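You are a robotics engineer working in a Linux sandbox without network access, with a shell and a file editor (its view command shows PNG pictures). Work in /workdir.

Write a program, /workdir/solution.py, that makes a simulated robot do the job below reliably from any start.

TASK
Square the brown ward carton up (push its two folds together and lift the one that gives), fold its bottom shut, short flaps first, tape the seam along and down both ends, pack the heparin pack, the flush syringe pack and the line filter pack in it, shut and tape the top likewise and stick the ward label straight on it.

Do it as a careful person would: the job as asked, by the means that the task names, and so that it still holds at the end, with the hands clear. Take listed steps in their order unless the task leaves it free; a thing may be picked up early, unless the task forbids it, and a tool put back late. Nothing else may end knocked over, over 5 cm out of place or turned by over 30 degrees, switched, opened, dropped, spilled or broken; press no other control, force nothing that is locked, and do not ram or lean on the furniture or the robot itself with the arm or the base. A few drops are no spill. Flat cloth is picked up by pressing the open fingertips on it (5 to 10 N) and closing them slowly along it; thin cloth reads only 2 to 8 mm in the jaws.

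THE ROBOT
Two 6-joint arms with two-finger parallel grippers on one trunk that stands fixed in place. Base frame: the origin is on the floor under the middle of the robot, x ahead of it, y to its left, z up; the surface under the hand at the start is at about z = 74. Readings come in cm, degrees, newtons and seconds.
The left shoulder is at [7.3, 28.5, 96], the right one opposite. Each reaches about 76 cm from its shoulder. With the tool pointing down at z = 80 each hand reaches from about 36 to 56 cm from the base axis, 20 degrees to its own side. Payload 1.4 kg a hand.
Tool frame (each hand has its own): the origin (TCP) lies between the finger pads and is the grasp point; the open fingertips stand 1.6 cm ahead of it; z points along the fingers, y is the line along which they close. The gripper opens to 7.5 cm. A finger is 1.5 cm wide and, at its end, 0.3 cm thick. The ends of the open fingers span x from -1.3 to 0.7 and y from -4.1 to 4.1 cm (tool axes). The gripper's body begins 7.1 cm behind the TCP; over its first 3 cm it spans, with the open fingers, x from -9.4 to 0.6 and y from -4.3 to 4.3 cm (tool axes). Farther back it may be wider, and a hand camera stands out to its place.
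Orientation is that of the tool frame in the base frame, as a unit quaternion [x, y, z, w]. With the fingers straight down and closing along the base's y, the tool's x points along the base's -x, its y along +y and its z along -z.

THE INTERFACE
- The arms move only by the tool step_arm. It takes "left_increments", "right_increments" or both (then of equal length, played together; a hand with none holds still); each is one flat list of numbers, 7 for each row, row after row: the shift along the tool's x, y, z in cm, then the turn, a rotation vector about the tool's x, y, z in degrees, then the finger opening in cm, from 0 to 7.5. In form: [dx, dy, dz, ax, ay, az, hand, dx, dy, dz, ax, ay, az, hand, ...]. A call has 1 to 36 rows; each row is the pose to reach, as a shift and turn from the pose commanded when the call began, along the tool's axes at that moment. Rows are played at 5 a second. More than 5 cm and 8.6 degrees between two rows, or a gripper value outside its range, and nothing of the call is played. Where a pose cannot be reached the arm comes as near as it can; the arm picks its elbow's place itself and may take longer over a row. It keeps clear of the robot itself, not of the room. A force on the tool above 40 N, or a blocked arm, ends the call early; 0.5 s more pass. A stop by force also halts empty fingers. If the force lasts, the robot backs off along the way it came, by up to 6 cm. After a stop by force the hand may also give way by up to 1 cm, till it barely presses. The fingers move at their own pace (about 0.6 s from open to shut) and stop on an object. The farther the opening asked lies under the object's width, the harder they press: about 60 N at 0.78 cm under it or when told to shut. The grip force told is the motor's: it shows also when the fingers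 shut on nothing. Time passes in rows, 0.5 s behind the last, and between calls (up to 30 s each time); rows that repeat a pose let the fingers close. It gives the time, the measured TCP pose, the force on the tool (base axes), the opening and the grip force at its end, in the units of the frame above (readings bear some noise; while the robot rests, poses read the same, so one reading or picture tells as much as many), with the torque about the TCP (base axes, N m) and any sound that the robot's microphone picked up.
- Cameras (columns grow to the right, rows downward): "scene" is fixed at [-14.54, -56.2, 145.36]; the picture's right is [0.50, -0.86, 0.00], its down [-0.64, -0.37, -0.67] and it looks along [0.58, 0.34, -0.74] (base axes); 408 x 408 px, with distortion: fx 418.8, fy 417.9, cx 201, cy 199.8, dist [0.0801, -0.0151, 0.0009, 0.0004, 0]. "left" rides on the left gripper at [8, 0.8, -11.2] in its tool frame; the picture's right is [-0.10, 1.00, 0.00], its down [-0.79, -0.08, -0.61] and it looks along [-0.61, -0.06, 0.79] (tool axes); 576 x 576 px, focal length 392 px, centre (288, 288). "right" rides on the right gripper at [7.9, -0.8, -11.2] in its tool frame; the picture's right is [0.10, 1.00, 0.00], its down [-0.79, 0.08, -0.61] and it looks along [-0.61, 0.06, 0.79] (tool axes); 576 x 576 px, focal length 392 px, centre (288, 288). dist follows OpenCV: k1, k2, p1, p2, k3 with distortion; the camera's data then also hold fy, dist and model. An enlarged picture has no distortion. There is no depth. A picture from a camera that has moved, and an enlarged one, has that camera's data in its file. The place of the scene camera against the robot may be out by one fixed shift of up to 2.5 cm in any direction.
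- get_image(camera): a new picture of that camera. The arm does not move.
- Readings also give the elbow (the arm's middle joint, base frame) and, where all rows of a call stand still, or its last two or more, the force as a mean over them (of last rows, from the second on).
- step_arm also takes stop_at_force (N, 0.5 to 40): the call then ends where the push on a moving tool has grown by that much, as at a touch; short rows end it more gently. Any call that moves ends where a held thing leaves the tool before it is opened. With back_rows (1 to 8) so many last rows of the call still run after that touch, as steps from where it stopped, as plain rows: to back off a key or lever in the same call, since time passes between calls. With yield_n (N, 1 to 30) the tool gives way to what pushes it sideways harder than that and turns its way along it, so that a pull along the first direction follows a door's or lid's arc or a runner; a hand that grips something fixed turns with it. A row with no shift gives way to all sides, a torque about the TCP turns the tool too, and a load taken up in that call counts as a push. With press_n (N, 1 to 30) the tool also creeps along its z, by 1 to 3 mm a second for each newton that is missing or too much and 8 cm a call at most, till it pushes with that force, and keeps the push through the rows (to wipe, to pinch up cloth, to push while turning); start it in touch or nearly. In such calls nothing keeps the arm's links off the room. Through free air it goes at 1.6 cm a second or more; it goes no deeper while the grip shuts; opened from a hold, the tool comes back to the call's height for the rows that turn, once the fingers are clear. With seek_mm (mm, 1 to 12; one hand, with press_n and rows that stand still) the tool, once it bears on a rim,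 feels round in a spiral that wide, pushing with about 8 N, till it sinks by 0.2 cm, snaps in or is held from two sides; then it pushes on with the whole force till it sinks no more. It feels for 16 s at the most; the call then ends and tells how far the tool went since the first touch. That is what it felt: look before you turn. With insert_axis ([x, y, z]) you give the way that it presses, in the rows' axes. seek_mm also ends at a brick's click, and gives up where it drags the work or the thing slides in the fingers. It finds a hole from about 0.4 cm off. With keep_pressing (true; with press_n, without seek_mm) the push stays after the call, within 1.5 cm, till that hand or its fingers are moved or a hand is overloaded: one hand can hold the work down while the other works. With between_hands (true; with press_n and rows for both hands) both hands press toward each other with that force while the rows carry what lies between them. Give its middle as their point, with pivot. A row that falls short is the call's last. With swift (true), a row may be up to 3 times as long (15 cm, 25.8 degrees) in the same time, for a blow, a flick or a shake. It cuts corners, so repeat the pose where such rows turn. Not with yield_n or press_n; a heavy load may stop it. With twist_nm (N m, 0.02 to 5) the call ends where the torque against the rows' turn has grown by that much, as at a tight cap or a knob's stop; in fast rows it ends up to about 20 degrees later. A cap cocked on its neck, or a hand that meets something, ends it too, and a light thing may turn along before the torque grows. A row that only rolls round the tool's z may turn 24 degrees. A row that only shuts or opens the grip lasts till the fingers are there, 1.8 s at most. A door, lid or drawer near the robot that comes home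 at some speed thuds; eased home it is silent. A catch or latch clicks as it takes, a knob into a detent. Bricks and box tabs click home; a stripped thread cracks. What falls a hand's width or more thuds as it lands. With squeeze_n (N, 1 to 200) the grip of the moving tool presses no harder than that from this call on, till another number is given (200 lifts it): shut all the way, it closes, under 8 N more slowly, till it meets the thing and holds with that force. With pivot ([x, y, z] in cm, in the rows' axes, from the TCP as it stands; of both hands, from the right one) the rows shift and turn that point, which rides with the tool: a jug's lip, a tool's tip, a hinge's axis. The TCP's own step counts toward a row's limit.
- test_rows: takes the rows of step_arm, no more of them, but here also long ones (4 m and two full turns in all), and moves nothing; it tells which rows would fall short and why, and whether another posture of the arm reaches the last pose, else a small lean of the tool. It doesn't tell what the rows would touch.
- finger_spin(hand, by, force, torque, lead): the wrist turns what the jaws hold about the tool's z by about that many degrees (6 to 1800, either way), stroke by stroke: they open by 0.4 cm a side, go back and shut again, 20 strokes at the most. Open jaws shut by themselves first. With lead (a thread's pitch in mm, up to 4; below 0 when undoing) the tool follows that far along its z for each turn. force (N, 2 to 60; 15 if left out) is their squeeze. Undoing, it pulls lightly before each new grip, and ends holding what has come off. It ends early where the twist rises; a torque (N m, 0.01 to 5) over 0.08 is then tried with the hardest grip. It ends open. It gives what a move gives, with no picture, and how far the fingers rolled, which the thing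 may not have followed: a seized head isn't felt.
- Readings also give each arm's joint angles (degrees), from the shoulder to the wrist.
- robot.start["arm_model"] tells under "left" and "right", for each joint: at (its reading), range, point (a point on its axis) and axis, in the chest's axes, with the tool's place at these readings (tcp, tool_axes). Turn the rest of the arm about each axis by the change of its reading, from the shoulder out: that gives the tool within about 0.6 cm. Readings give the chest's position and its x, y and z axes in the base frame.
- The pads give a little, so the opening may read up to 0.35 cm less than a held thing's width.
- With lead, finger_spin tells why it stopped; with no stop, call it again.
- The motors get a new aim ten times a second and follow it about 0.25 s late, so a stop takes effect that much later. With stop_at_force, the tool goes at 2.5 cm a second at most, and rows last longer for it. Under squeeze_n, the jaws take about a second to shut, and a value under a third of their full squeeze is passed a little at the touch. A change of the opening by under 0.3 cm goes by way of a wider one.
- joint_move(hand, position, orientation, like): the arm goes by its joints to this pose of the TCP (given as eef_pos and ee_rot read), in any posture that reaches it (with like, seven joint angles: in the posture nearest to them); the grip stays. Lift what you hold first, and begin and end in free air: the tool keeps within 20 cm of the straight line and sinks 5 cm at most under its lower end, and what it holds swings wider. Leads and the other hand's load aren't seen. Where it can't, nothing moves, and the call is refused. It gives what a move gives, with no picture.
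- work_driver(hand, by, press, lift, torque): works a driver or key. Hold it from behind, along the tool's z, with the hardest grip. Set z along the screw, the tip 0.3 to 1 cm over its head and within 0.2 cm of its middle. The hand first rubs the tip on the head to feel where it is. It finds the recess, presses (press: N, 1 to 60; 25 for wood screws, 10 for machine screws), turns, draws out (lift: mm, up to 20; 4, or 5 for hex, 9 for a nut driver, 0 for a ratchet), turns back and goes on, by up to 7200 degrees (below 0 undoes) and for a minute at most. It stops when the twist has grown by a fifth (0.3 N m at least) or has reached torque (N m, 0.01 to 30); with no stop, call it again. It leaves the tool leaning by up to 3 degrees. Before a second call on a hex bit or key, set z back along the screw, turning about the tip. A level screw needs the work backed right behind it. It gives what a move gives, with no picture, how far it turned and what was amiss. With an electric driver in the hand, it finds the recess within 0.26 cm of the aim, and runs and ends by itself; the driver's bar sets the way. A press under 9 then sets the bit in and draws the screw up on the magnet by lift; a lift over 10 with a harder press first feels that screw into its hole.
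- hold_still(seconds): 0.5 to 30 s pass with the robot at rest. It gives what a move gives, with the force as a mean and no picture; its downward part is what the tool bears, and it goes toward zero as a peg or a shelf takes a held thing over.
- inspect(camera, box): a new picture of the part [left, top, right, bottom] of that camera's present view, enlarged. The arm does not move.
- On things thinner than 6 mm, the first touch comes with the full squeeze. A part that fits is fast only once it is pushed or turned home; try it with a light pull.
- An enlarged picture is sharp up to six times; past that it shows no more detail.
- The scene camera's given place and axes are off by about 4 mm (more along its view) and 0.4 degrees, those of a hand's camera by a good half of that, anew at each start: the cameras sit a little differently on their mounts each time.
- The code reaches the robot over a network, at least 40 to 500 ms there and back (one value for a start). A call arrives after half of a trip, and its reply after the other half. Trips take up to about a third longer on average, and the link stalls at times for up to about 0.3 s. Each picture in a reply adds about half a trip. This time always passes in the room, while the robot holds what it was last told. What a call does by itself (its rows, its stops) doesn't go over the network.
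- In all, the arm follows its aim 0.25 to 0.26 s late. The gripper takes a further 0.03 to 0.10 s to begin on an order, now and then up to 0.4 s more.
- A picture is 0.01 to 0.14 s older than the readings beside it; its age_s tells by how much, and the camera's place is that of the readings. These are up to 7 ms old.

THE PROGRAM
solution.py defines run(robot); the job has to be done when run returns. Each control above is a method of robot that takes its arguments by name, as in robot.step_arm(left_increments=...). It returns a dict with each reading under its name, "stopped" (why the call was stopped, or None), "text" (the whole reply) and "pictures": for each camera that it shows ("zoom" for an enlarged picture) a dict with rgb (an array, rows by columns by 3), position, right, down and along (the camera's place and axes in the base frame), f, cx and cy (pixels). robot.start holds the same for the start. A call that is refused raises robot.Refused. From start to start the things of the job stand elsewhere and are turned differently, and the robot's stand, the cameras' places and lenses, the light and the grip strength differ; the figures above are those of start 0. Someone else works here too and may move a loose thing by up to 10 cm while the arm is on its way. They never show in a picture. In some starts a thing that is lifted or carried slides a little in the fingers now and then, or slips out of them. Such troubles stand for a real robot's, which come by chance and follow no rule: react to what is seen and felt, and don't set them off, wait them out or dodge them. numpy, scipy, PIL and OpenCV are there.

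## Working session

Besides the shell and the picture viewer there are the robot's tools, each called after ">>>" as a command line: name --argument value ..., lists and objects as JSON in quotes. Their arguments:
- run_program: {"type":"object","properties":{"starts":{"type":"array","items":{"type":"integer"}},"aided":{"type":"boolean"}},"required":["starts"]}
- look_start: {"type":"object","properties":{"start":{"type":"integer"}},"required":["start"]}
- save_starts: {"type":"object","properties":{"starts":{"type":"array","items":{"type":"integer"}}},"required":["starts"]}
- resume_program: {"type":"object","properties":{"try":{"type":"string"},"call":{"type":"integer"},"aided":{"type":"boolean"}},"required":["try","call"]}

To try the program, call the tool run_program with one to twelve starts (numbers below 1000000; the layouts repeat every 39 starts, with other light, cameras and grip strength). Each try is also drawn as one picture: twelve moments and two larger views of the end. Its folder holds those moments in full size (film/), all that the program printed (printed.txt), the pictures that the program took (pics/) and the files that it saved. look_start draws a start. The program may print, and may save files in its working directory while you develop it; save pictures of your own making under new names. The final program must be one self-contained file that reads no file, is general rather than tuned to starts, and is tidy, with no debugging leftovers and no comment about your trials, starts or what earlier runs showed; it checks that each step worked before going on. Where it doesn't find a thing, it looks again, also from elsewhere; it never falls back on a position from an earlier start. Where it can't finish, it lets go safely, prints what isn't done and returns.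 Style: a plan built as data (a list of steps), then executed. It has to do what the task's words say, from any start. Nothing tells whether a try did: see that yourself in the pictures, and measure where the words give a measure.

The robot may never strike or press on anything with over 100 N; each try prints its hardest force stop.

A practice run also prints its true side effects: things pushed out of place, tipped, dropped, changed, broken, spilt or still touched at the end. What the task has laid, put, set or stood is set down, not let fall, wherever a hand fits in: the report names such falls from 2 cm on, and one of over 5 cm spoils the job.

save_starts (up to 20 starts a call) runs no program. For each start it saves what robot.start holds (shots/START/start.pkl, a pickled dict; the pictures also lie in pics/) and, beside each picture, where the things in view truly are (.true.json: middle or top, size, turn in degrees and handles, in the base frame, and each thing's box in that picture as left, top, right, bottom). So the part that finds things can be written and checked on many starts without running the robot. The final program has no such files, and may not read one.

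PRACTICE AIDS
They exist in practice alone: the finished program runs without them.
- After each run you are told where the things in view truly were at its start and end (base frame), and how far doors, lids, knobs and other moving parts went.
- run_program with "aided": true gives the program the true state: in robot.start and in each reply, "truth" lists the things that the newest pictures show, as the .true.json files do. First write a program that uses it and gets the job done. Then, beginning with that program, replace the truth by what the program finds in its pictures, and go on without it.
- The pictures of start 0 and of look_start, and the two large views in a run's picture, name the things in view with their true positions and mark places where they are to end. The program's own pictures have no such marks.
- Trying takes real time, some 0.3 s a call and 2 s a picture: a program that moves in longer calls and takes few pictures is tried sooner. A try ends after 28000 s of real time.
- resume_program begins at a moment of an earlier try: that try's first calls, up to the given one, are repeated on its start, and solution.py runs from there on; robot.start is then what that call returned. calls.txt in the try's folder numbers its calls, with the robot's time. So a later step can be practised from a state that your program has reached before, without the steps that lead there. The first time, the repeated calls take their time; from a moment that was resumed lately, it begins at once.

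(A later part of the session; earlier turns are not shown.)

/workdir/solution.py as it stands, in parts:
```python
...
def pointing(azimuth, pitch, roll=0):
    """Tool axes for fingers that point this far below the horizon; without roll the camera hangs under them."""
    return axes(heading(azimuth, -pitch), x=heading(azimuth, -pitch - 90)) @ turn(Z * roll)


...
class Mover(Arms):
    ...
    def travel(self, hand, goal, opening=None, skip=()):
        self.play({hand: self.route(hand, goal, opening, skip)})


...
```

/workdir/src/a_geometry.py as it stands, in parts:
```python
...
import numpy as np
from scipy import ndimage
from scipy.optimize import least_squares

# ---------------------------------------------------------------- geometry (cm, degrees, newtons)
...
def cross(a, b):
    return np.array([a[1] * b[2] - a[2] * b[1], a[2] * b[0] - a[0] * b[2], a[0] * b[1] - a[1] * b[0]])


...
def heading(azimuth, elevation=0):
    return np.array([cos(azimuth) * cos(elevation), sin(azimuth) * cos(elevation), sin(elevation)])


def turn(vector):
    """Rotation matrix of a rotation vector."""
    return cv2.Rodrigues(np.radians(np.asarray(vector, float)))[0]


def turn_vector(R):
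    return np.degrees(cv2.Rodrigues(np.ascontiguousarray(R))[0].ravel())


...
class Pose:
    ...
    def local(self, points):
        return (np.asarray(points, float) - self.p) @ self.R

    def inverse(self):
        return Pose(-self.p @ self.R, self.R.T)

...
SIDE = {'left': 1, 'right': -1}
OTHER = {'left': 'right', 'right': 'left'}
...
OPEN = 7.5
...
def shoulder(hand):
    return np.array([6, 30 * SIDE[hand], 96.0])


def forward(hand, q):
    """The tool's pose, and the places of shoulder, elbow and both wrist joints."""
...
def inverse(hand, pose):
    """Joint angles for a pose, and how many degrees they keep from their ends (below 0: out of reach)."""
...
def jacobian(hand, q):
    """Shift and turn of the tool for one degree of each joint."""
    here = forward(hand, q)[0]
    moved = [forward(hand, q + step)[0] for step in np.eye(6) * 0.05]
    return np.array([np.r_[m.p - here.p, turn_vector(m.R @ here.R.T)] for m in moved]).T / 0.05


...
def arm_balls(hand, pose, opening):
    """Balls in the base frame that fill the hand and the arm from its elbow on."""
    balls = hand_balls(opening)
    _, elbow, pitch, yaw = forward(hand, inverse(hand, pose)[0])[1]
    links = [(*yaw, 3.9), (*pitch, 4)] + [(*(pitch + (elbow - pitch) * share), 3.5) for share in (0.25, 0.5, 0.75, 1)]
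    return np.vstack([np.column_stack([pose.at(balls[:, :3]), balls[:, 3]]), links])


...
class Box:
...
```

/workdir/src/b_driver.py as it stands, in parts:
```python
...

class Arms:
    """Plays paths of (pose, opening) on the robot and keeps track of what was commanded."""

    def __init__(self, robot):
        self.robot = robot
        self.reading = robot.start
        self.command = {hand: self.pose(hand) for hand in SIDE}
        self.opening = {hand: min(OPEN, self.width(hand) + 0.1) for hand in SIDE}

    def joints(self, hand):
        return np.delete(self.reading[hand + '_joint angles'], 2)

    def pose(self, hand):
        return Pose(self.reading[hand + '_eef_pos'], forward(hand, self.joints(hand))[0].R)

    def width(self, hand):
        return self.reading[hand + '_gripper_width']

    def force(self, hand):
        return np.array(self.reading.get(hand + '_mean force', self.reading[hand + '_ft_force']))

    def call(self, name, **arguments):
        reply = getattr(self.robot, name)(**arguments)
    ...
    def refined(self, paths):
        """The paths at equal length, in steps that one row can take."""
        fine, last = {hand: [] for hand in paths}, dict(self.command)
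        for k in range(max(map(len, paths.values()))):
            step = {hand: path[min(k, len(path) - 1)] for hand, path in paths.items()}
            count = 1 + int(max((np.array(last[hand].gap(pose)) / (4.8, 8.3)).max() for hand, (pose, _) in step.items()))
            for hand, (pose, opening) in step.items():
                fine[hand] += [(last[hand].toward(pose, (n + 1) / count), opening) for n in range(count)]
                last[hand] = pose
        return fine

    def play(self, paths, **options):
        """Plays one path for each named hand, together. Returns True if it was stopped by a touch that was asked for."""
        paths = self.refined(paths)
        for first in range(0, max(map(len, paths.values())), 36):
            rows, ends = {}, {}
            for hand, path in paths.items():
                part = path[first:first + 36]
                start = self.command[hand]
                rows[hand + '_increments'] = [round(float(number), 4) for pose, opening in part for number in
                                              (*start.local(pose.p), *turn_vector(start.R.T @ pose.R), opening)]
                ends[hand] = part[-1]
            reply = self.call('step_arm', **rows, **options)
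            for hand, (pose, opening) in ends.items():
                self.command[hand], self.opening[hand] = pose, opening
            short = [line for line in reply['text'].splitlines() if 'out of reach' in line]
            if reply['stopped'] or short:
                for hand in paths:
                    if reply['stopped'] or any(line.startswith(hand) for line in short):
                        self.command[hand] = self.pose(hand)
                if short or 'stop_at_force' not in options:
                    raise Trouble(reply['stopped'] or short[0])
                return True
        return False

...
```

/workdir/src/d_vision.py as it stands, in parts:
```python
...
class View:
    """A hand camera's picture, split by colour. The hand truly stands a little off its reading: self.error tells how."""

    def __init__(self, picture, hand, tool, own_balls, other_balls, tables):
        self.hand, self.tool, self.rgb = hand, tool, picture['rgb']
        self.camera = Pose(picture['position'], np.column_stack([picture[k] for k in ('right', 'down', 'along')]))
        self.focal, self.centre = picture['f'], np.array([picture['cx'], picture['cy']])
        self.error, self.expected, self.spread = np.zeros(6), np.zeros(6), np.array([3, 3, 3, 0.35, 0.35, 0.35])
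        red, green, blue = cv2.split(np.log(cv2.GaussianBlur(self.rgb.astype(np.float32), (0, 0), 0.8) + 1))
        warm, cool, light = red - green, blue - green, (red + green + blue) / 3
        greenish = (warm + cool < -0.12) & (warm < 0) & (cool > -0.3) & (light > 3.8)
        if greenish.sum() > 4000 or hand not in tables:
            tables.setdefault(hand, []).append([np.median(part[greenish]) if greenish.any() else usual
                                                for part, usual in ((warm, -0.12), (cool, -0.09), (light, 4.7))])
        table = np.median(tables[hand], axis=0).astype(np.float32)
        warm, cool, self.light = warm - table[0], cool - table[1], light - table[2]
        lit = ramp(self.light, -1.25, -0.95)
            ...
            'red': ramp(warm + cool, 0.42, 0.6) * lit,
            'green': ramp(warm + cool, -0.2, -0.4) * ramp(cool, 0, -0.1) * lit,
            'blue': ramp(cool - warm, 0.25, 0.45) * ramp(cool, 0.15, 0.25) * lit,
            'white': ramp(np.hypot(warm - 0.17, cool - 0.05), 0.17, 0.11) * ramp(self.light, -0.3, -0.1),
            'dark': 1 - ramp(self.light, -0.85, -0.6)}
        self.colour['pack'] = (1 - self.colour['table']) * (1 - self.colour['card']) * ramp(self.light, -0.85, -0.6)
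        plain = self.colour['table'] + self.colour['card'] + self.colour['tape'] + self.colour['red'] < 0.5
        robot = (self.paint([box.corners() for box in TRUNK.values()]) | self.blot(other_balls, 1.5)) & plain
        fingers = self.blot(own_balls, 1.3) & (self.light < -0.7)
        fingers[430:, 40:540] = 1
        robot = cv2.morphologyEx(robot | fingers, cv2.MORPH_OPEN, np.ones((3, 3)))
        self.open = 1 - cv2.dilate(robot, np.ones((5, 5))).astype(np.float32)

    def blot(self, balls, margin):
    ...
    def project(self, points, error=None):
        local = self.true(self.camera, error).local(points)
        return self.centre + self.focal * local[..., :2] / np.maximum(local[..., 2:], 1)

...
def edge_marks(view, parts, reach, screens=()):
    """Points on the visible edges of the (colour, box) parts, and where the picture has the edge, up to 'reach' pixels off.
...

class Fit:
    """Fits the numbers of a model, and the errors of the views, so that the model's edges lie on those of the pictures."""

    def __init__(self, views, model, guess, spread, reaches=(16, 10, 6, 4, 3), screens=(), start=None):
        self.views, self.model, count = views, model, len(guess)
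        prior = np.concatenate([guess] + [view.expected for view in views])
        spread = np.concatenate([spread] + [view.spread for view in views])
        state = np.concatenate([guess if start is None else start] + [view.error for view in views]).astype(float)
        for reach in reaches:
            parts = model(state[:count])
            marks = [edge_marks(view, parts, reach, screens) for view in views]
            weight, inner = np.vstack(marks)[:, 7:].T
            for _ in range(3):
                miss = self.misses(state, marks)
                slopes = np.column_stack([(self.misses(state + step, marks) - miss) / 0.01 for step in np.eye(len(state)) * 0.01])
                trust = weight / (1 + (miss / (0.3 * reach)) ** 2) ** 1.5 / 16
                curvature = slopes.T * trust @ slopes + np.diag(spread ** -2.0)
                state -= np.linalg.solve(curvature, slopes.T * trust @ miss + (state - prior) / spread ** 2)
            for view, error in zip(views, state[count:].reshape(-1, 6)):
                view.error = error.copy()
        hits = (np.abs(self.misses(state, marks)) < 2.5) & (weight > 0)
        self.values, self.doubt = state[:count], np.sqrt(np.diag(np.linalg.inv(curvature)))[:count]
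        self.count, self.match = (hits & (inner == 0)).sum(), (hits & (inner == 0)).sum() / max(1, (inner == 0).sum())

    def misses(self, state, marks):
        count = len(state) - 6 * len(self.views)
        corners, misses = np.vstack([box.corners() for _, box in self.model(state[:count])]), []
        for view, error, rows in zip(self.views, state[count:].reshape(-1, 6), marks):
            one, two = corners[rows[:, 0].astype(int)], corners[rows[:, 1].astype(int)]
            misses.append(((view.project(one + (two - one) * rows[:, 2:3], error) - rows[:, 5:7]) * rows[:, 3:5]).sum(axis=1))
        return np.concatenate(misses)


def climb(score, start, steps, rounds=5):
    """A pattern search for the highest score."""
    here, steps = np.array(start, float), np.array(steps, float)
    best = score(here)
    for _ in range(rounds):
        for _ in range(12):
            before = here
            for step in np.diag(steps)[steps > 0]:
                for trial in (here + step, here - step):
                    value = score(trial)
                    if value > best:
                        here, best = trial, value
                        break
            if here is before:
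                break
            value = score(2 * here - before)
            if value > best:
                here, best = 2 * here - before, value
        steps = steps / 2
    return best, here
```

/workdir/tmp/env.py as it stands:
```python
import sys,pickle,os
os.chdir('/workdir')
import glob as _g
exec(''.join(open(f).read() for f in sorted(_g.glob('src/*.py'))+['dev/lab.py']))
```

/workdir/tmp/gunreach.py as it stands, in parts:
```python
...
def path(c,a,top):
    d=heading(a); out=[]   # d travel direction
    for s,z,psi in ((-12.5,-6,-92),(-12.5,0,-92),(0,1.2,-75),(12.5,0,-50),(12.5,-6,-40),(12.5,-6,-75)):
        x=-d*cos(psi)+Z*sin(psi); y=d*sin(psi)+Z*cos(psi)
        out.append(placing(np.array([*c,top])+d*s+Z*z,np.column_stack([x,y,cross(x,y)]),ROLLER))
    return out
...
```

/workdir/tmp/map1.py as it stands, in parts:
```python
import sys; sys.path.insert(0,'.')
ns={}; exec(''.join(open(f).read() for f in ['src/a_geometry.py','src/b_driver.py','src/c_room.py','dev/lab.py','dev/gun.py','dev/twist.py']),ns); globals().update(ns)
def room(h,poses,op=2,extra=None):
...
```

View /workdir/tmp/m.png

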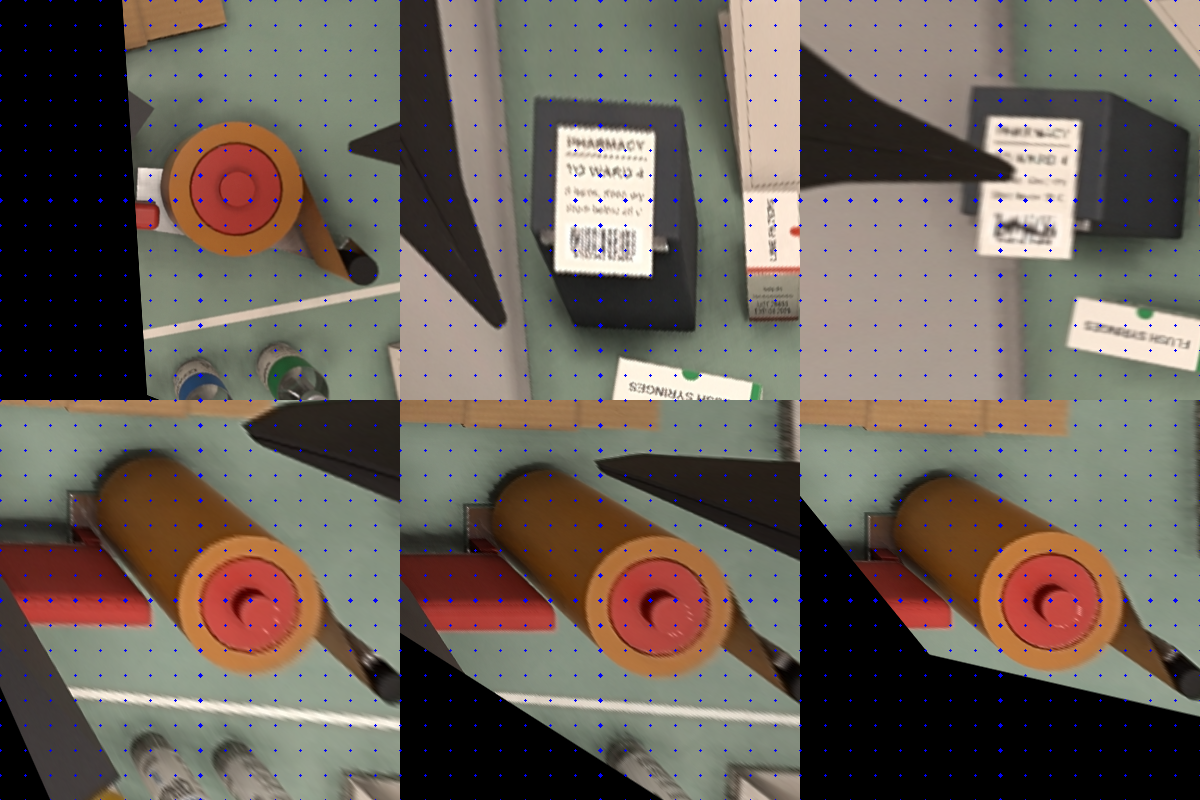

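```bash
cd /workdir && mkdir -p old && cp -r src old/src1 && cp -r dev old/dev1 && python3 - <<'E'
s=open('src/b_driver.py').read()
s=s.replace('''class Arms:
    """Plays paths of (pose, opening) on the robot and keeps track of what was commanded."""

    def __init__(self, robot):
        self.robot = robot
        self.reading = robot.start
        self.command = {hand: self.pose(hand) for hand in SIDE}
        self.opening = {hand: min(OPEN, self.width(hand) + 0.1) for hand in SIDE}

    def joints(self, hand):
        return np.delete(self.reading[hand + '_joint angles'], 2)

    def pose(self, hand):
        return Pose(self.reading[hand + '_eef_pos'], forward(hand, self.joints(hand))[0].R)
''','''class Calibration:
    """How far each arm truly stands from its readings: six joints, the camera's mount (turn, shift) and the arm's foot."""
    PART = {'left': slice(0, 15), 'right': slice(15, 30)}
    AT_FIRST = np.tile([1.5, 1, 1, 2.5, 2.5, 2.5] + [0.3] * 3 + [0.25] * 3 + [0.3] * 3, 2)
    DRIFT = np.tile([0.06] * 3 + [0.15] * 3 + [0] * 6 + [0.04] * 3, 2)
    EACH_VIEW = np.array([0.35] * 3 + [0.15] * 3)

    def __init__(self):
        self.offset, self.doubt = np.zeros(30), np.diag(self.AT_FIRST ** 2)

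    def true(self, hand, pose, sign=1):
        """The true pose for one that is read; with sign -1, the other way round."""
        offset, q = sign * self.offset[self.PART[hand]], inverse(hand, pose)[0]
        read, true = forward(hand, q)[0], forward(hand, q + offset[:6])[0]
        return Pose(pose.p + true.p - read.p + offset[12:], true.R @ read.R.T @ pose.R)

    def mount(self, hand, given):
        offset = self.offset[self.PART[hand]]
        return Pose(given.p + offset[9:12], turn(offset[6:9]) @ given.R)

    def slopes(self, hand, tool, camera):
        """How each offset turns a camera about the tool's point, and shifts it."""
        lever = np.radians([cross(axis, tool.p - camera.p) for axis in tool.R.T]).T
        none, slopes = np.zeros((3, 3)), np.zeros((6, 30))
        slopes[:, self.PART[hand]] = np.hstack([np.roll(jacobian(hand, inverse(hand, tool)[0]), 3, axis=0),
                                                np.block([[tool.R, none, none], [lever, tool.R, np.eye(3)]])])
        return slopes


class Arms:
    """Plays paths of (pose, opening) on the robot and keeps track of what was commanded. All poses are true ones."""

    def __init__(self, robot):
        self.robot, self.reading, self.calibration = robot, robot.start, Calibration()
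        self.sent = {hand: self.read(hand) for hand in SIDE}
        self.command = dict(self.sent)
        self.opening = {hand: min(OPEN, self.width(hand) + 0.1) for hand in SIDE}

    def read(self, hand):
        return Pose(self.reading[hand + '_eef_pos'], forward(hand, np.delete(self.reading[hand + '_joint angles'], 2))[0].R)

    def pose(self, hand):
        return self.calibration.true(hand, self.read(hand))
''')
s=s.replace('''                part = path[first:first + 36]
                start = self.command[hand]
                rows[hand + '_increments'] = [round(float(number), 4) for pose, opening in part for number in
                                              (*start.local(pose.p), *turn_vector(start.R.T @ pose.R), opening)]
                ends[hand] = part[-1]
            reply = self.call('step_arm', **rows, **options)
            for hand, (pose, opening) in ends.items():
                self.command[hand], self.opening[hand] = pose, opening
''','''                part = [(self.calibration.true(hand, pose, -1), opening) for pose, opening in path[first:first + 36]]
                start = self.sent[hand]
                rows[hand + '_increments'] = [round(float(number), 4) for pose, opening in part for number in
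                                              (*start.local(pose.p), *turn_vector(start.R.T @ pose.R), opening)]
                ends[hand] = path[first + len(part) - 1][0], *part[-1]
            reply = self.call('step_arm', **rows, **options)
            for hand, end in ends.items():
                self.command[hand], self.sent[hand], self.opening[hand] = end
''')
s=s.replace("self.command[hand] = self.pose(hand)\n","self.command[hand], self.sent[hand] = self.pose(hand), self.read(hand)\n")
s=s.replace("/ (4.8, 8.3)","/ (4.6, 8.1)")
open('src/b_driver.py','w').write(s)

s=open('src/d_vision.py').read()
s=s.replace('''    def __init__(self, picture, hand, tool, own_balls, other_balls, tables):
        self.hand, self.tool, self.rgb = hand, tool, picture['rgb']
        self.camera = Pose(picture['position'], np.column_stack([picture[k] for k in ('right', 'down', 'along')]))
        self.focal, self.centre = picture['f'], np.array([picture['cx'], picture['cy']])
        self.error, self.expected, self.spread = np.zeros(6), np.zeros(6), np.array([3, 3, 3, 0.35, 0.35, 0.35])
''','''    def __init__(self, picture, hand, read, width, other_balls, calibration, tables):
        self.hand, self.tool, self.rgb = hand, calibration.true(hand, read), picture['rgb']
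        given = Pose(picture['position'], np.column_stack([picture[k] for k in ('right', 'down', 'along')]))
        self.camera = self.tool @ calibration.mount(hand, read.inverse() @ given)
        self.focal, self.centre = picture['f'], np.array([picture['cx'], picture['cy']])
        self.error, self.offset = np.zeros(6), calibration.offset.copy()
        self.slopes = calibration.slopes(hand, self.tool, self.camera)
''')
s=s.replace("self.blot(own_balls, 1.3)","self.blot(arm_balls(hand, self.tool, width)[:20], 1.3)")
a=s.index("class Fit:"); b=s.index("def climb(")
s=s[:a]+'''class Fit:
    """Fits the numbers of a model so that its edges lie on those of the pictures; with a calibration, also the views' errors."""

    def __init__(self, views, model, guess, spread, calibration=None, reaches=(14, 9, 6, 4, 3), screens=(), start=None):
        self.views, self.model, count = views, model, len(guess)
        state = np.concatenate([guess if start is None else start] + [view.error for view in views]).astype(float)
        prior, firmness = np.array(guess, float), np.diag(np.array(spread, float) ** -2)
        if calibration:
            links = np.vstack([view.slopes for view in views])
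            doubt = calibration.doubt + np.diag(calibration.DRIFT ** 2)
            expected = np.concatenate([view.slopes @ (calibration.offset - view.offset) for view in views])
            scatter = links @ doubt @ links.T + np.diag(np.tile(calibration.EACH_VIEW, len(views)) ** 2)
            prior, firmness = np.r_[prior, expected], block_diag(firmness, np.linalg.inv(scatter))
        free = len(prior)
        for reach in reaches:
            parts = model(state[:count])
            marks = [edge_marks(view, parts, reach, screens) for view in views]
            weight, inner = np.vstack(marks)[:, 7:].T
            miss = self.misses(state, marks)
            slopes = np.column_stack([(self.misses(state + step, marks) - miss) / 0.01 for step in np.eye(len(state))[:free] * 0.01])
            for _ in range(4):
                trust = weight / (1 + (miss / (0.4 * reach)) ** 2) ** 1.5 / 16
                curvature = slopes.T * trust @ slopes + firmness
                state[:free] -= np.linalg.solve(curvature, slopes.T * trust @ miss + firmness @ (state[:free] - prior))
                miss = self.misses(state, marks)
            for view, error in zip(views, state[count:].reshape(-1, 6)):
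                view.error = error.copy()
        left = np.linalg.inv(curvature)
        self.values, self.doubt = state[:count], np.sqrt(np.diag(left))[:count]
        self.count = int(((np.abs(miss) < 2.5) & (weight > 0) & (inner == 0)).sum())
        self.match = self.count / max(1, (inner == 0).sum())
        if calibration:
            gain = doubt @ links.T @ np.linalg.inv(scatter)
            self.learned = calibration.offset + gain @ (state[count:] - expected), doubt - gain @ (scatter - left[count:, count:]) @ gain.T

    def misses(self, state, marks):
        count = len(state) - 6 * len(self.views)
        corners, misses = np.vstack([box.corners() for _, box in self.model(state[:count])]), []
        for view, error, rows in zip(self.views, state[count:].reshape(-1, 6), marks):
            one, two = corners[rows[:, 0].astype(int)], corners[rows[:, 1].astype(int)]
            misses.append(((view.project(one + (two - one) * rows[:, 2:3], error) - rows[:, 5:7]) * rows[:, 3:5]).sum(axis=1))
        return np.concatenate(misses)


'''+s[b:]
s+='''

class Eyes(Mover):
    def __init__(self, robot):
        super().__init__(robot)
        self.tables = {}

    def look(self, *hands):
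        return [View(self.call('get_image', camera=hand)['pictures'][hand], hand, self.read(hand), self.width(hand),
                     arm_balls(OTHER[hand], self.pose(OTHER[hand]), self.width(OTHER[hand])), self.calibration, self.tables)
                for hand in hands]

    def learn(self, fit):
        self.calibration.offset, self.calibration.doubt = fit.learned
        self.command = {hand: self.calibration.true(hand, self.sent[hand]) for hand in SIDE}
'''
open('src/d_vision.py','w').write(s)
s=open('src/a_geometry.py').read()
s=s.replace("from scipy import ndimage\nfrom scipy.optimize import least_squares\n","from scipy.linalg import block_diag\n")
open('src/a_geometry.py','w').write(s)
E
rm dev/[efglpst][0-9].py dev/{base,kin,kin0,fold,fold2,fold3,twist,gun,flip,v1,v2,lab}.py dev/build.sh
cat > dev/harness.py <<'E'


# ---- development harness
import pickle, base64, time, traceback, copy
np.set_printoptions(precision=2, suppress=True, linewidth=190)
KNOWN = ['t:', 'chest', 'stops so far', 'stopped in'] + [h + k for h in SIDE for k in ('_eef', '_ee_rot', '_ft_', '_gripper_w', '_finger_f', '_joint a', '_elbow', '_mean f', ' joints allow')]
LOG = dict(n=0, T={}, fresh=[], views=[], step='')
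def note(r):
    if r.get('truth') is not None: LOG['fresh'] = []
    for t in r.get('truth') or []:
        k = t['name'].replace('brown ward carton ', ''); LOG['T'][k] = t; LOG['fresh'].append(k)
_call, _look = Arms.call, Eyes.look
def call(self, name, **kw):
    LOG['n'] += 1; r = _call(self, name, **kw); note(r); LOG['last'] = r
    if name not in ('get_image', 'inspect'):
        extra = [l[:170] for l in r['text'].split('\n') if not any(l.startswith(p) for p in KNOWN)]
        if extra: print('  !', LOG['n'], extra)
    return r
def look(self, *hands):
    out = []
    for h in hands:
        out += _look(self, h); p = LOG['last']['pictures'][h]; P = self.read(h); O = self.pose(OTHER[h])
        LOG['views'].append(dict(n=LOG['n'], step=LOG['step'], hand=h, pic={k: v for k, v in p.items() if k != 'rgb'}, read=(P.p, P.R), width=self.width(h), other=arm_balls(OTHER[h], O, self.width(OTHER[h])),
                                 cal=(self.calibration.offset.copy(), self.calibration.doubt.copy()), T=dict(LOG['T']), fresh=list(LOG['fresh']), tables=copy.deepcopy(self.tables)))
    pickle.dump(LOG['views'], open('views.pkl', 'wb'))
    return out
Arms.call, Eyes.look = call, look
def truth(*tag):
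    T = LOG['T']; c = T.get('brown ward carton', {}) if 'brown ward carton' in LOG['fresh'] else {}
    print(f"#{LOG['n']}", *tag, *([c['centre'], c['yaw'], c['tilt']] if c else []), ' '.join(f"{''.join(w[0] for w in k.split())}={t['now']:.0f}" for k, t in sorted(T.items()) if 'now' in t and k in LOG['fresh'] and k != 'back wall' and (abs(t['now']) > .5)))
E
cat > dev/v3.py <<'E'
def post(h,a,r,z,p,ro=0): return Pose(shoulder(h)*[1,1,0]+heading(a)*r+Z*z,pointing(a,p,ro))
def run(robot):
    note(robot.start); b=Eyes(robot)
    b.things={'low':Box(Pose([50,0,80]),(200,200,12))}
    for h,v in (('left',(-32,34,106,70)),('right',(-68,19,98,98)),('right',(-25,21,100,92)),('right',(15,26,104,78)),('right',(12,32,110,66)),('right',(-55,24,103,80)),('left',(-52,34,107,70)),('left',(-60,26,102,86))):
        b.travel(h,post(h,*v),0); b.look(h)
E
cat > dev/mk.sh <<'E'
#!/bin/bash
cd /workdir; cat src/*.py dev/harness.py "$@" > solution.py; python3 -m py_compile solution.py
E
sed -i "s#+\['dev/lab.py'\]))#))\nnp.set_printoptions(precision=2, suppress=True, linewidth=190)#" tmp/env.py
dev/mk.sh dev/v3.py; for n in 0 4 7 13 17 21 27 36; do python3 dev/dry.py $n; done; rm -f views.pkl
```

```text
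dry run clean 16 calls
dry run clean 16 calls
dry run clean 16 calls
dry run clean 16 calls
dry run clean 16 calls
dry run clean 16 calls
dry run clean 16 calls
dry run clean 16 calls
```

>>> run_program --starts '[0,7,13,17,27,36]' --aided true

```text
start 0: the program ran to its end; ended at 17 s after 16 calls; force stops 0; side effects: none; picture: runs/052_start0/film.png
truly, at the start (base frame, cm): brown ward carton middle [37.5, -28.8, 74.2], turned -164.0 degrees; heparin pack middle [34.0, 0.5, 76.1], turned -114.0 degrees; brown ward carton inside top [36.2, -24.3, 81.8], turned -164.0 degrees; flush syringe pack middle [45.1, -2.9, 75.8], turned 50.0 degrees; line filter pack middle [53.1, -7.5, 76.0], turned -124.0 degrees; ward label middle [61.2, -15.2, 81.5], turned -102.0 degrees; brown ward carton back wall middle [23.1, -32.9, 75.1], turned to 178.0 degrees (shut 90.0, open 0.0); brown ward carton left wall middle [40.9, -27.8, 74.8], turned to 2.0 degrees (shut 90.0, open 0.0); brown ward carton back top flap middle [25.6, -41.7, 75.1], turned to 0.0 degrees (shut 90.0, open 0.0); brown ward carton back bottom flap middle [20.6, -24.1, 75.1], turned to 0.0 degrees (shut 90.0, open 0.0); brown ward carton front top flap middle [40.0, -37.6, 74.2], turned to 0.0 degrees (shut 90.0, open 0.0); brown ward carton left top flap middle [43.3, -36.2, 74.8], turned to 0.0 degrees (shut 90.0, open 0.0); brown ward carton front bottom flap middle [35.0, -20.0, 74.2], turned to 0.0 degrees (shut 90.0, open 0.0); brown ward carton left bottom flap middle [38.5, -19.4, 74.8], turned to 0.0 degrees (shut 90.0, open 0.0); brown ward carton right top flap middle [22.1, -42.3, 74.4], turned to -0.0 degrees (shut 90.0, open 0.0); brown ward carton right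 bottom flap middle [17.3, -25.5, 74.4], turned to -0.0 degrees (shut 90.0, open 0.0)
truly, at the end (base frame, cm): heparin pack middle [34.0, 0.5, 76.1], turned -114.0 degrees; brown ward carton inside top [36.2, -24.3, 81.8], turned -164.0 degrees; flush syringe pack middle [45.1, -2.9, 75.8], turned 50.0 degrees; line filter pack middle [53.1, -7.5, 76.0], turned -124.0 degrees; ward label middle [61.2, -15.2, 81.5], turned -102.0 degrees; brown ward carton right top flap middle [22.1, -42.3, 74.4], turned to -0.0 degrees (shut 90.0, open 0.0); brown ward carton back top flap middle [25.6, -41.7, 75.1], turned to 0.0 degrees (shut 90.0, open 0.0); red tape gun middle [7.1, -61.0, 76.9], turned -46.0 degrees; brown ward carton back wall middle [23.1, -32.9, 75.1], turned to 178.0 degrees (shut 90.0, open 0.0); brown ward carton front top flap middle [40.0, -37.6, 74.2], turned to 0.0 degrees (shut 90.0, open 0.0); brown ward carton right bottom flap middle [17.3, -25.5, 74.4], turned to -0.0 degrees (shut 90.0, open 0.0); brown ward carton back bottom flap middle [20.6, -24.1, 75.1], turned to 0.0 degrees (shut 90.0, open 0.0); carton leaflet middle [53.3, -52.2, 87.3], turned -132.0 degrees; brown ward carton left top flap middle [43.3, -36.2, 74.8], turned to 0.0 degrees (shut 90.0, open 0.0); brown ward carton front bottom flap middle [35.0, -20.0, 74.2], turned to 0.0 degrees (shut 90.0, open 0.0); brown ward carton left wall middle [40.9, -27.8, 74.8], turned to 2.0 degrees (shut 90.0, open 0.0)
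truly, parts that move: brown ward carton back wall turns from 90 (shut) to 0 (open) degrees: 178 at the start, 178 to 178 on the way, 178 at the end; brown ward carton left wall turns from 90 (shut) to 0 (open) degrees: 2 at the start, 2 to 2 on the way, 2 at the end; brown ward carton back top flap turns from 90 (shut) to 0 (open) degrees: 0 at the start, 0 to 0 on the way, 0 at the end; brown ward carton back bottom flap turns from 90 (shut) to 0 (open) degrees: 0 at the start, 0 to 0 on the way, 0 at the end; brown ward carton front top flap turns from 90 (shut) to 0 (open) degrees: 0 at the start, 0 to 0 on the way, 0 at the end; brown ward carton left top flap turns from 90 (shut) to 0 (open) degrees: 0 at the start, 0 to 0 on the way, 0 at the end; brown ward carton front bottom flap turns from 90 (shut) to 0 (open) degrees: 0 at the start, 0 to 0 on the way, 0 at the end; brown ward carton left bottom flap turns from 90 (shut) to 0 (open) degrees: 0 at the start, 0 to 0 on the way, 0 at the end

start 7: the program ran to its end; ended at 16 s after 16 calls; force stops 0; side effects: none; picture: runs/052_start7/film.png
truly, at the start (base frame, cm): brown ward carton middle [30.2, -31.4, 74.2], turned -132.0 degrees; heparin pack middle [60.5, -10.8, 76.1], turned -15.0 degrees; brown ward carton inside top [26.7, -28.2, 81.8], turned -132.0 degrees; flush syringe pack middle [50.9, -22.1, 75.8], turned -130.0 degrees; line filter pack middle [44.8, -9.8, 76.0], turned -125.0 degrees; ward label middle [64.2, -26.0, 81.5], turned -162.0 degrees; brown ward carton left wall middle [32.5, -28.8, 74.8], turned to 2.0 degrees (shut 90.0, open 0.0); brown ward carton left bottom flap middle [26.0, -22.9, 74.8], turned to 0.0 degrees (shut 90.0, open 0.0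); brown ward carton front bottom flap middle [23.4, -25.3, 74.2], turned to 0.0 degrees (shut 90.0, open 0.0); brown ward carton left top flap middle [39.1, -34.6, 74.8], turned to 0.0 degrees (shut 90.0, open 0.0); brown ward carton back wall middle [20.2, -42.6, 75.1], turned to 178.0 degrees (shut 90.0, open 0.0); brown ward carton front top flap middle [37.0, -37.5, 74.2], turned to 0.0 degrees (shut 90.0, open 0.0); brown ward carton back bottom flap middle [13.4, -36.5, 75.1], turned to 0.0 degrees (shut 90.0, open 0.0); brown ward carton back top flap middle [27.0, -48.6, 75.1], turned to 0.0 degrees (shut 90.0, open 0.0); red tape gun middle [5.8, -60.4, 76.9], turned -23.0 degrees; carton leaflet middle [47.6, -65.7, 87.3], turned -125.0 degrees
truly, at the end (base frame, cm): heparin pack middle [60.5, -10.8, 76.1], turned -15.0 degrees; brown ward carton inside top [26.7, -28.2, 81.8], turned -132.0 degrees; flush syringe pack middle [50.9, -22.1, 75.8], turned -130.0 degrees; line filter pack middle [44.8, -9.8, 76.0], turned -125.0 degrees; ward label middle [64.2, -26.0, 81.5], turned -162.0 degrees; brown ward carton back wall middle [20.2, -42.6, 75.1], turned to 178.0 degrees (shut 90.0, open 0.0); brown ward carton back top flap middle [27.0, -48.6, 75.1], turned to 0.0 degrees (shut 90.0, open 0.0); red tape gun middle [5.8, -60.4, 76.9], turned -23.0 degrees; brown ward carton back bottom flap middle [13.4, -36.5, 75.1], turned to 0.0 degrees (shut 90.0, open 0.0); brown ward carton front top flap middle [37.0, -37.5, 74.2], turned to 0.0 degrees (shut 90.0, open 0.0); brown ward carton left wall middle [32.5, -28.8, 74.8], turned to 2.0 degrees (shut 90.0, open 0.0); brown ward carton left top flap middle [39.1, -34.6, 74.8], turned to 0.0 degrees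 (shut 90.0, open 0.0); carton leaflet middle [47.6, -65.7, 87.3], turned -125.0 degrees; brown ward carton front bottom flap middle [23.4, -25.3, 74.2], turned to 0.0 degrees (shut 90.0, open 0.0); brown ward carton left bottom flap middle [26.0, -22.9, 74.8], turned to 0.0 degrees (shut 90.0, open 0.0)
truly, parts that move: brown ward carton left wall turns from 90 (shut) to 0 (open) degrees: 2 at the start, 2 to 2 on the way, 2 at the end; brown ward carton left bottom flap turns from 90 (shut) to 0 (open) degrees: 0 at the start, 0 to 0 on the way, 0 at the end; brown ward carton front bottom flap turns from 90 (shut) to 0 (open) degrees: 0 at the start, 0 to 0 on the way, 0 at the end; brown ward carton left top flap turns from 90 (shut) to 0 (open) degrees: 0 at the start, 0 to 0 on the way, 0 at the end; brown ward carton back wall turns from 90 (shut) to 0 (open) degrees: 178 at the start, 178 to 178 on the way, 178 at the end; brown ward carton front top flap turns from 90 (shut) to 0 (open) degrees: 0 at the start, 0 to 0 on the way, 0 at the end; brown ward carton back bottom flap turns from 90 (shut) to 0 (open) degrees: 0 at the start, 0 to 0 on the way, 0 at the end; brown ward carton back top flap turns from 90 (shut) to 0 (open) degrees: 0 at the start, 0 to 0 on the way, 0 at the end

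start 13: the program ran to its end; ended at 19 s after 16 calls; force stops 0; side effects: none; picture: runs/052_start13/film.png
truly, at the start (base frame, cm): brown ward carton middle [32.4, -4.9, 74.2], turned -125.0 degrees; heparin pack middle [49.1, 13.8, 76.1], turned -67.0 degrees; brown ward carton inside top [28.5, -2.3, 81.8], turned -125.0 degrees; flush syringe pack middle [58.2, 2.9, 75.8], turned 62.0 degrees; line filter pack middle [53.8, -12.9, 76.0], turned 91.0 degrees; ward label middle [72.4, -0.4, 81.5], turned -145.0 degrees; brown ward carton left bottom flap middle [27.1, 2.9, 74.8], turned to 0.0 degrees (shut 90.0, open 0.0); brown ward carton back top flap middle [31.4, -22.4, 75.1], turned to 0.0 degrees (shut 90.0, open 0.0); brown ward carton left wall middle [34.3, -2.0, 74.8], turned to 2.0 degrees (shut 90.0, open 0.0); carton leaflet middle [55.1, -43.4, 87.3], turned -134.0 degrees; brown ward carton front bottom flap middle [24.8, 0.3, 74.2], turned to 0.0 degrees (shut 90.0, open 0.0); brown ward carton left top flap middle [41.6, -7.0, 74.8], turned to 0.0 degrees (shut 90.0, open 0.0); brown ward carton back wall middle [23.9, -17.3, 75.1], turned to 178.0 degrees (shut 90.0, open 0.0); brown ward carton front top flap middle [39.9, -10.1, 74.2], turned to 0.0 degrees (shut 90.0, open 0.0); red tape gun middle [18.3, -40.9, 76.9], turned -43.0 degrees; brown ward carton back bottom flap middle [16.3, -12.1, 75.1], turned to 0.0 degrees (shut 90.0, open 0.0)
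truly, at the end (base frame, cm): brown ward carton middle [32.4, -4.9, 74.2], turned -125.0 degrees; heparin pack middle [49.1, 13.8, 76.1], turned -67.0 degrees; brown ward carton inside top [28.5, -2.3, 81.8], turned -125.0 degrees; flush syringe pack middle [58.2, 2.9, 75.8], turned 62.0 degrees; line filter pack middle [53.8, -12.9, 76.0], turned 91.0 degrees; ward label middle [72.4, -0.4, 81.5], turned -145.0 degrees; red tape gun middle [18.3, -40.9, 76.9], turned -43.0 degrees; brown ward carton left bottom flap middle [27.1, 2.9, 74.8], turned to 0.0 degrees (shut 90.0, open 0.0); brown ward carton front bottom flap middle [24.8, 0.3, 74.2], turned to 0.0 degrees (shut 90.0, open 0.0); green band vial middle [9.3, -63.0, 77.5], turned -125.0 degrees; brown ward carton left wall middle [34.3, -2.0, 74.8], turned to 2.0 degrees (shut 90.0, open 0.0); brown ward carton back bottom flap middle [16.3, -12.1, 75.1], turned to 0.0 degrees (shut 90.0, open 0.0); brown ward carton back wall middle [23.9, -17.3, 75.1], turned to 178.0 degrees (shut 90.0, open 0.0); brown ward carton left top flap middle [41.6, -7.0, 74.8], turned to 0.0 degrees (shut 90.0, open 0.0); brown ward carton front top flap middle [39.9, -10.1, 74.2], turned to 0.0 degrees (shut 90.0, open 0.0); brown ward carton back top flap middle [31.4, -22.4, 75.1], turned to 0.0 degrees (shut 90.0, open 0.0)
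truly, parts that move: brown ward carton left bottom flap turns from 90 (shut) to 0 (open) degrees: 0 at the start, 0 to 0 on the way, 0 at the end; brown ward carton back top flap turns from 90 (shut) to 0 (open) degrees: 0 at the start, 0 to 0 on the way, 0 at the end; brown ward carton left wall turns from 90 (shut) to 0 (open) degrees: 2 at the start, 2 to 2 on the way, 2 at the end; brown ward carton front bottom flap turns from 90 (shut) to 0 (open) degrees: 0 at the start, 0 to 0 on the way, 0 at the end; brown ward carton left top flap turns from 90 (shut) to 0 (open) degrees: 0 at the start, 0 to 0 on the way, 0 at the end; brown ward carton back wall turns from 90 (shut) to 0 (open) degrees: 178 at the start, 178 to 178 on the way, 178 at the end; brown ward carton front top flap turns from 90 (shut) to 0 (open) degrees: 0 at the start, 0 to 0 on the way, 0 at the end; brown ward carton back bottom flap turns from 90 (shut) to 0 (open) degrees: 0 at the start, 0 to 0 on the way, 0 at the end

start 17: the program crashed; ended at 2 s after 1 calls; force stops 0; side effects: none; picture: runs/052_start17/film.png
truly, at the start (base frame, cm): brown ward carton middle [34.1, -1.3, 74.2], turned -68.0 degrees; heparin pack middle [37.8, 22.0, 76.1], turned 161.0 degrees; brown ward carton inside top [29.7, -3.1, 81.8], turned -68.0 degrees; flush syringe pack middle [27.5, 35.1, 75.8], turned -78.0 degrees; line filter pack middle [54.4, 13.0, 76.0], turned 29.0 degrees; ward label middle [54.5, 33.3, 81.5], turned -71.0 degrees; brown ward carton left bottom flap middle [24.6, -1.3, 74.8], turned to 0.0 degrees (shut 90.0, open 0.0); brown ward carton front bottom flap middle [25.6, -4.7, 74.2], turned to 0.0 degrees (shut 90.0, open 0.0); brown ward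 carton left wall middle [32.8, 1.9, 74.8], turned to 2.0 degrees (shut 90.0, open 0.0); brown ward carton back bottom flap middle [31.1, -18.6, 75.1], turned to 0.0 degrees (shut 90.0, open 0.0); brown ward carton left top flap middle [40.9, 5.2, 74.8], turned to 0.0 degrees (shut 90.0, open 0.0); brown ward carton front top flap middle [42.5, 2.1, 74.2], turned to 0.0 degrees (shut 90.0, open 0.0); brown ward carton back wall middle [39.6, -15.3, 75.1], turned to 178.0 degrees (shut 90.0, open 0.0); brown ward carton back top flap middle [48.1, -11.9, 75.1], turned to 0.0 degrees (shut 90.0, open 0.0); label feeder middle [57.0, 34.1, 77.7], turned -71.0 degrees; red tape gun middle [40.3, -38.9, 76.9], turned -11.0 degrees
truly, at the end (base frame, cm): brown ward carton middle [34.1, -1.3, 74.2], turned -68.0 degrees; heparin pack middle [37.8, 22.0, 76.1], turned 161.0 degrees; brown ward carton inside top [29.7, -3.1, 81.8], turned -68.0 degrees; flush syringe pack middle [27.5, 35.1, 75.8], turned -78.0 degrees; line filter pack middle [54.4, 13.0, 76.0], turned 29.0 degrees; ward label middle [54.5, 33.3, 81.5], turned -71.0 degrees; brown ward carton left bottom flap middle [24.6, -1.3, 74.8], turned to 0.0 degrees (shut 90.0, open 0.0); brown ward carton front bottom flap middle [25.6, -4.7, 74.2], turned to 0.0 degrees (shut 90.0, open 0.0); brown ward carton left wall middle [32.8, 1.9, 74.8], turned to 2.0 degrees (shut 90.0, open 0.0); brown ward carton back bottom flap middle [31.1, -18.6, 75.1], turned to 0.0 degrees (shut 90.0, open 0.0); brown ward carton left top flap middle [40.9, 5.2, 74.8], turned to 0.0 degrees (shut 90.0, open 0.0); brown ward carton front top flap middle [42.5, 2.1, 74.2], turned to 0.0 degrees (shut 90.0, open 0.0); brown ward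 carton back wall middle [39.6, -15.3, 75.1], turned to 178.0 degrees (shut 90.0, open 0.0); brown ward carton back top flap middle [48.1, -11.9, 75.1], turned to 0.0 degrees (shut 90.0, open 0.0); label feeder middle [57.0, 34.1, 77.7], turned -71.0 degrees; red tape gun middle [40.3, -38.9, 76.9], turned -11.0 degrees
truly, parts that move: brown ward carton left bottom flap turns from 90 (shut) to 0 (open) degrees: 0 at the start, 0 to 0 on the way, 0 at the end; brown ward carton front bottom flap turns from 90 (shut) to 0 (open) degrees: 0 at the start, 0 to 0 on the way, 0 at the end; brown ward carton left wall turns from 90 (shut) to 0 (open) degrees: 2 at the start, 2 to 2 on the way, 2 at the end; brown ward carton back bottom flap turns from 90 (shut) to 0 (open) degrees: 0 at the start, 0 to 0 on the way, 0 at the end; brown ward carton left top flap turns from 90 (shut) to 0 (open) degrees: 0 at the start, 0 to 0 on the way, 0 at the end; brown ward carton front top flap turns from 90 (shut) to 0 (open) degrees: 0 at the start, 0 to 0 on the way, 0 at the end; brown ward carton back wall turns from 90 (shut) to 0 (open) degrees: 178 at the start, 178 to 178 on the way, 178 at the end; brown ward carton back top flap turns from 90 (shut) to 0 (open) degrees: 0 at the start, 0 to 0 on the way, 0 at the end
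  ! 1 ['left hand out of reach, approached as far as the arm can: row 5 (row 5: the arm would meet the other arm; short by 1.5 cm and 3.0 degrees)']
Traceback (most recent call last):
  File "solution.py", line 706, in run
    b.travel(h,post(h,*v),0); b.look(h)
    ~~~~~~~~^^^^^^^^^^^^^^^^
  File "solution.py", line 456, in travel
    self.play({hand: self.route(hand, goal, opening, skip)})
    ~~~~~~~~~^^^^^^^^^^^^^^^^^^^^^^^^^^^^^^^^^^^^^^^^^^^^^^^
  File "solution.py", line 311, in play
    raise Trouble(reply['stopped'] or short[0])
<run_path>.Trouble: left hand out of reach, approached as far as the arm can: row 5 (row 5: the arm would meet the other arm; short by 1.5 cm and 3.0 degrees)

start 27: the program ran to its end; ended at 16 s after 16 calls; force stops 0; side effects: none; picture: runs/052_start27/film.png
truly, at the start (base frame, cm): brown ward carton middle [48.2, -28.9, 74.2], turned -142.0 degrees; heparin pack middle [48.9, -6.4, 76.1], turned -54.0 degrees; brown ward carton inside top [45.3, -25.2, 81.8], turned -142.0 degrees; flush syringe pack middle [58.8, -11.5, 75.8], turned -139.0 degrees; line filter pack middle [62.5, -18.8, 76.0], turned -136.0 degrees; ward label middle [77.5, -25.9, 81.5], turned -135.0 degrees; brown ward carton back bottom flap middle [30.7, -30.9, 75.1], turned to 0.0 degrees (shut 90.0, open 0.0); brown ward carton back wall middle [36.3, -38.1, 75.1], turned to 178.0 degrees (shut 90.0, open 0.0); brown ward carton back top flap middle [41.9, -45.3, 75.1], turned to 0.0 degrees (shut 90.0, open 0.0); brown ward carton front bottom flap middle [42.6, -21.7, 74.2], turned to 0.0 degrees (shut 90.0, open 0.0); brown ward carton left bottom flap middle [45.6, -19.9, 74.8], turned to 0.0 degrees (shut 90.0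, open 0.0); brown ward carton left wall middle [51.0, -26.8, 74.8], turned to 2.0 degrees (shut 90.0, open 0.0); brown ward carton front top flap middle [53.8, -36.1, 74.2], turned to 0.0 degrees (shut 90.0, open 0.0); brown ward carton left top flap middle [56.3, -33.7, 74.8], turned to 0.0 degrees (shut 90.0, open 0.0); red tape gun middle [22.2, -58.8, 76.9], turned -48.0 degrees; carton leaflet middle [62.5, -63.4, 87.3], turned -137.0 degrees
truly, at the end (base frame, cm): brown ward carton middle [48.2, -28.9, 74.2], turned -142.0 degrees; heparin pack middle [48.9, -6.4, 76.1], turned -54.0 degrees; brown ward carton inside top [45.3, -25.2, 81.8], turned -142.0 degrees; flush syringe pack middle [58.8, -11.5, 75.8], turned -139.0 degrees; line filter pack middle [62.5, -18.8, 76.0], turned -136.0 degrees; ward label middle [77.5, -25.9, 81.5], turned -135.0 degrees; red tape gun middle [22.2, -58.8, 76.9], turned -48.0 degrees; brown ward carton right wall middle [33.5, -40.3, 74.4], turned to 2.0 degrees (shut 90.0, open 0.0); brown ward carton right bottom flap middle [28.2, -33.3, 74.4], turned to -0.0 degrees (shut 90.0, open 0.0); brown ward carton back wall middle [36.3, -38.1, 75.1], turned to 178.0 degrees (shut 90.0, open 0.0); brown ward carton right top flap middle [38.9, -47.2, 74.4], turned to -0.0 degrees (shut 90.0, open 0.0); brown ward carton back bottom flap middle [30.7, -30.9, 75.1], turned to 0.0 degrees (shut 90.0, open 0.0); brown ward carton back top flap middle [41.9, -45.3, 75.1], turned to 0.0 degrees (shut 90.0, open 0.0); yellow band vial middle [1.8, -69.7, 77.5], turned -105.0 degrees; red band vial middle [-3.8, -64.1, 77.5], turned -145.0 degrees; blue band vial middle [7.3, -75.2, 77.5], turned -165.0 degrees
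truly, parts that move: brown ward carton back bottom flap turns from 90 (shut) to 0 (open) degrees: 0 at the start, 0 to 0 on the way, 0 at the end; brown ward carton back wall turns from 90 (shut) to 0 (open) degrees: 178 at the start, 178 to 178 on the way, 178 at the end; brown ward carton back top flap turns from 90 (shut) to 0 (open) degrees: 0 at the start, 0 to 0 on the way, 0 at the end; brown ward carton front bottom flap turns from 90 (shut) to 0 (open) degrees: 0 at the start, 0 to 0 on the way, 0 at the end; brown ward carton left bottom flap turns from 90 (shut) to 0 (open) degrees: 0 at the start, 0 to 0 on the way, 0 at the end; brown ward carton left wall turns from 90 (shut) to 0 (open) degrees: 2 at the start, 2 to 2 on the way, 2 at the end; brown ward carton front top flap turns from 90 (shut) to 0 (open) degrees: 0 at the start, 0 to 0 on the way, 0 at the end; brown ward carton left top flap turns from 90 (shut) to 0 (open) degrees: 0 at the start, 0 to 0 on the way, 0 at the end

start 36: the program ran to its end; ended at 21 s after 16 calls; force stops 0; side effects: none; picture: runs/052_start36/film.png
truly, at the start (base frame, cm): brown ward carton middle [29.1, -27.7, 74.2], turned -135.0 degrees; heparin pack middle [44.3, -17.5, 76.1], turned 110.0 degrees; brown ward carton inside top [25.8, -24.4, 81.8], turned -135.0 degrees; flush syringe pack middle [54.1, -4.0, 75.8], turned 167.0 degrees; line filter pack middle [51.9, -32.1, 76.0], turned -69.0 degrees; ward label middle [63.1, -17.8, 81.5], turned -135.0 degrees; brown ward carton left wall middle [31.6, -25.2, 74.8], turned to 2.0 degrees (shut 90.0, open 0.0); brown ward carton left bottom flap middle [25.4, -19.1, 74.8], turned to 0.0 degrees (shut 90.0, open 0.0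); brown ward carton front bottom flap middle [22.7, -21.3, 74.2], turned to 0.0 degrees (shut 90.0, open 0.0); brown ward carton back wall middle [18.5, -38.3, 75.1], turned to 178.0 degrees (shut 90.0, open 0.0); brown ward carton left top flap middle [37.8, -31.4, 74.8], turned to 0.0 degrees (shut 90.0, open 0.0); brown ward carton front top flap middle [35.6, -34.2, 74.2], turned to 0.0 degrees (shut 90.0, open 0.0); brown ward carton back bottom flap middle [12.1, -31.9, 75.1], turned to 0.0 degrees (shut 90.0, open 0.0); brown ward carton back top flap middle [25.0, -44.8, 75.1], turned to 0.0 degrees (shut 90.0, open 0.0); red tape gun middle [2.5, -59.2, 76.9], turned -35.0 degrees; carton leaflet middle [52.0, -61.2, 87.3], turned -135.0 degrees
truly, at the end (base frame, cm): brown ward carton middle [29.1, -27.7, 74.2], turned -135.0 degrees; heparin pack middle [44.3, -17.5, 76.1], turned 110.0 degrees; brown ward carton inside top [25.8, -24.4, 81.8], turned -135.0 degrees; flush syringe pack middle [54.1, -4.0, 75.8], turned 167.0 degrees; line filter pack middle [51.9, -32.1, 76.0], turned -69.0 degrees; ward label middle [63.1, -17.8, 81.5], turned -135.0 degrees; brown ward carton back top flap middle [25.0, -44.8, 75.1], turned to 0.0 degrees (shut 90.0, open 0.0); brown ward carton back wall middle [18.5, -38.3, 75.1], turned to 178.0 degrees (shut 90.0, open 0.0); red tape gun middle [2.5, -59.2, 76.9], turned -35.0 degrees; brown ward carton back bottom flap middle [12.1, -31.9, 75.1], turned to 0.0 degrees (shut 90.0, open 0.0); brown ward carton front top flap middle [35.6, -34.2, 74.2], turned to 0.0 degrees (shut 90.0, open 0.0); brown ward carton left top flap middle [37.8, -31.4, 74.8], turned to 0.0 degrees (shut 90.0, open 0.0); brown ward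 carton left bottom flap middle [25.4, -19.1, 74.8], turned to 0.0 degrees (shut 90.0, open 0.0); brown ward carton left wall middle [31.6, -25.2, 74.8], turned to 2.0 degrees (shut 90.0, open 0.0); carton leaflet middle [52.0, -61.2, 87.3], turned -135.0 degrees; brown ward carton front bottom flap middle [22.7, -21.3, 74.2], turned to 0.0 degrees (shut 90.0, open 0.0)
truly, parts that move: brown ward carton left wall turns from 90 (shut) to 0 (open) degrees: 2 at the start, 2 to 2 on the way, 2 at the end; brown ward carton left bottom flap turns from 90 (shut) to 0 (open) degrees: 0 at the start, 0 to 0 on the way, 0 at the end; brown ward carton front bottom flap turns from 90 (shut) to 0 (open) degrees: 0 at the start, 0 to 0 on the way, 0 at the end; brown ward carton back wall turns from 90 (shut) to 0 (open) degrees: 178 at the start, 178 to 178 on the way, 178 at the end; brown ward carton left top flap turns from 90 (shut) to 0 (open) degrees: 0 at the start, 0 to 0 on the way, 0 at the end; brown ward carton front top flap turns from 90 (shut) to 0 (open) degrees: 0 at the start, 0 to 0 on the way, 0 at the end; brown ward carton back bottom flap turns from 90 (shut) to 0 (open) degrees: 0 at the start, 0 to 0 on the way, 0 at the end; brown ward carton back top flap turns from 90 (shut) to 0 (open) degrees: 0 at the start, 0 to 0 on the way, 0 at the end
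```

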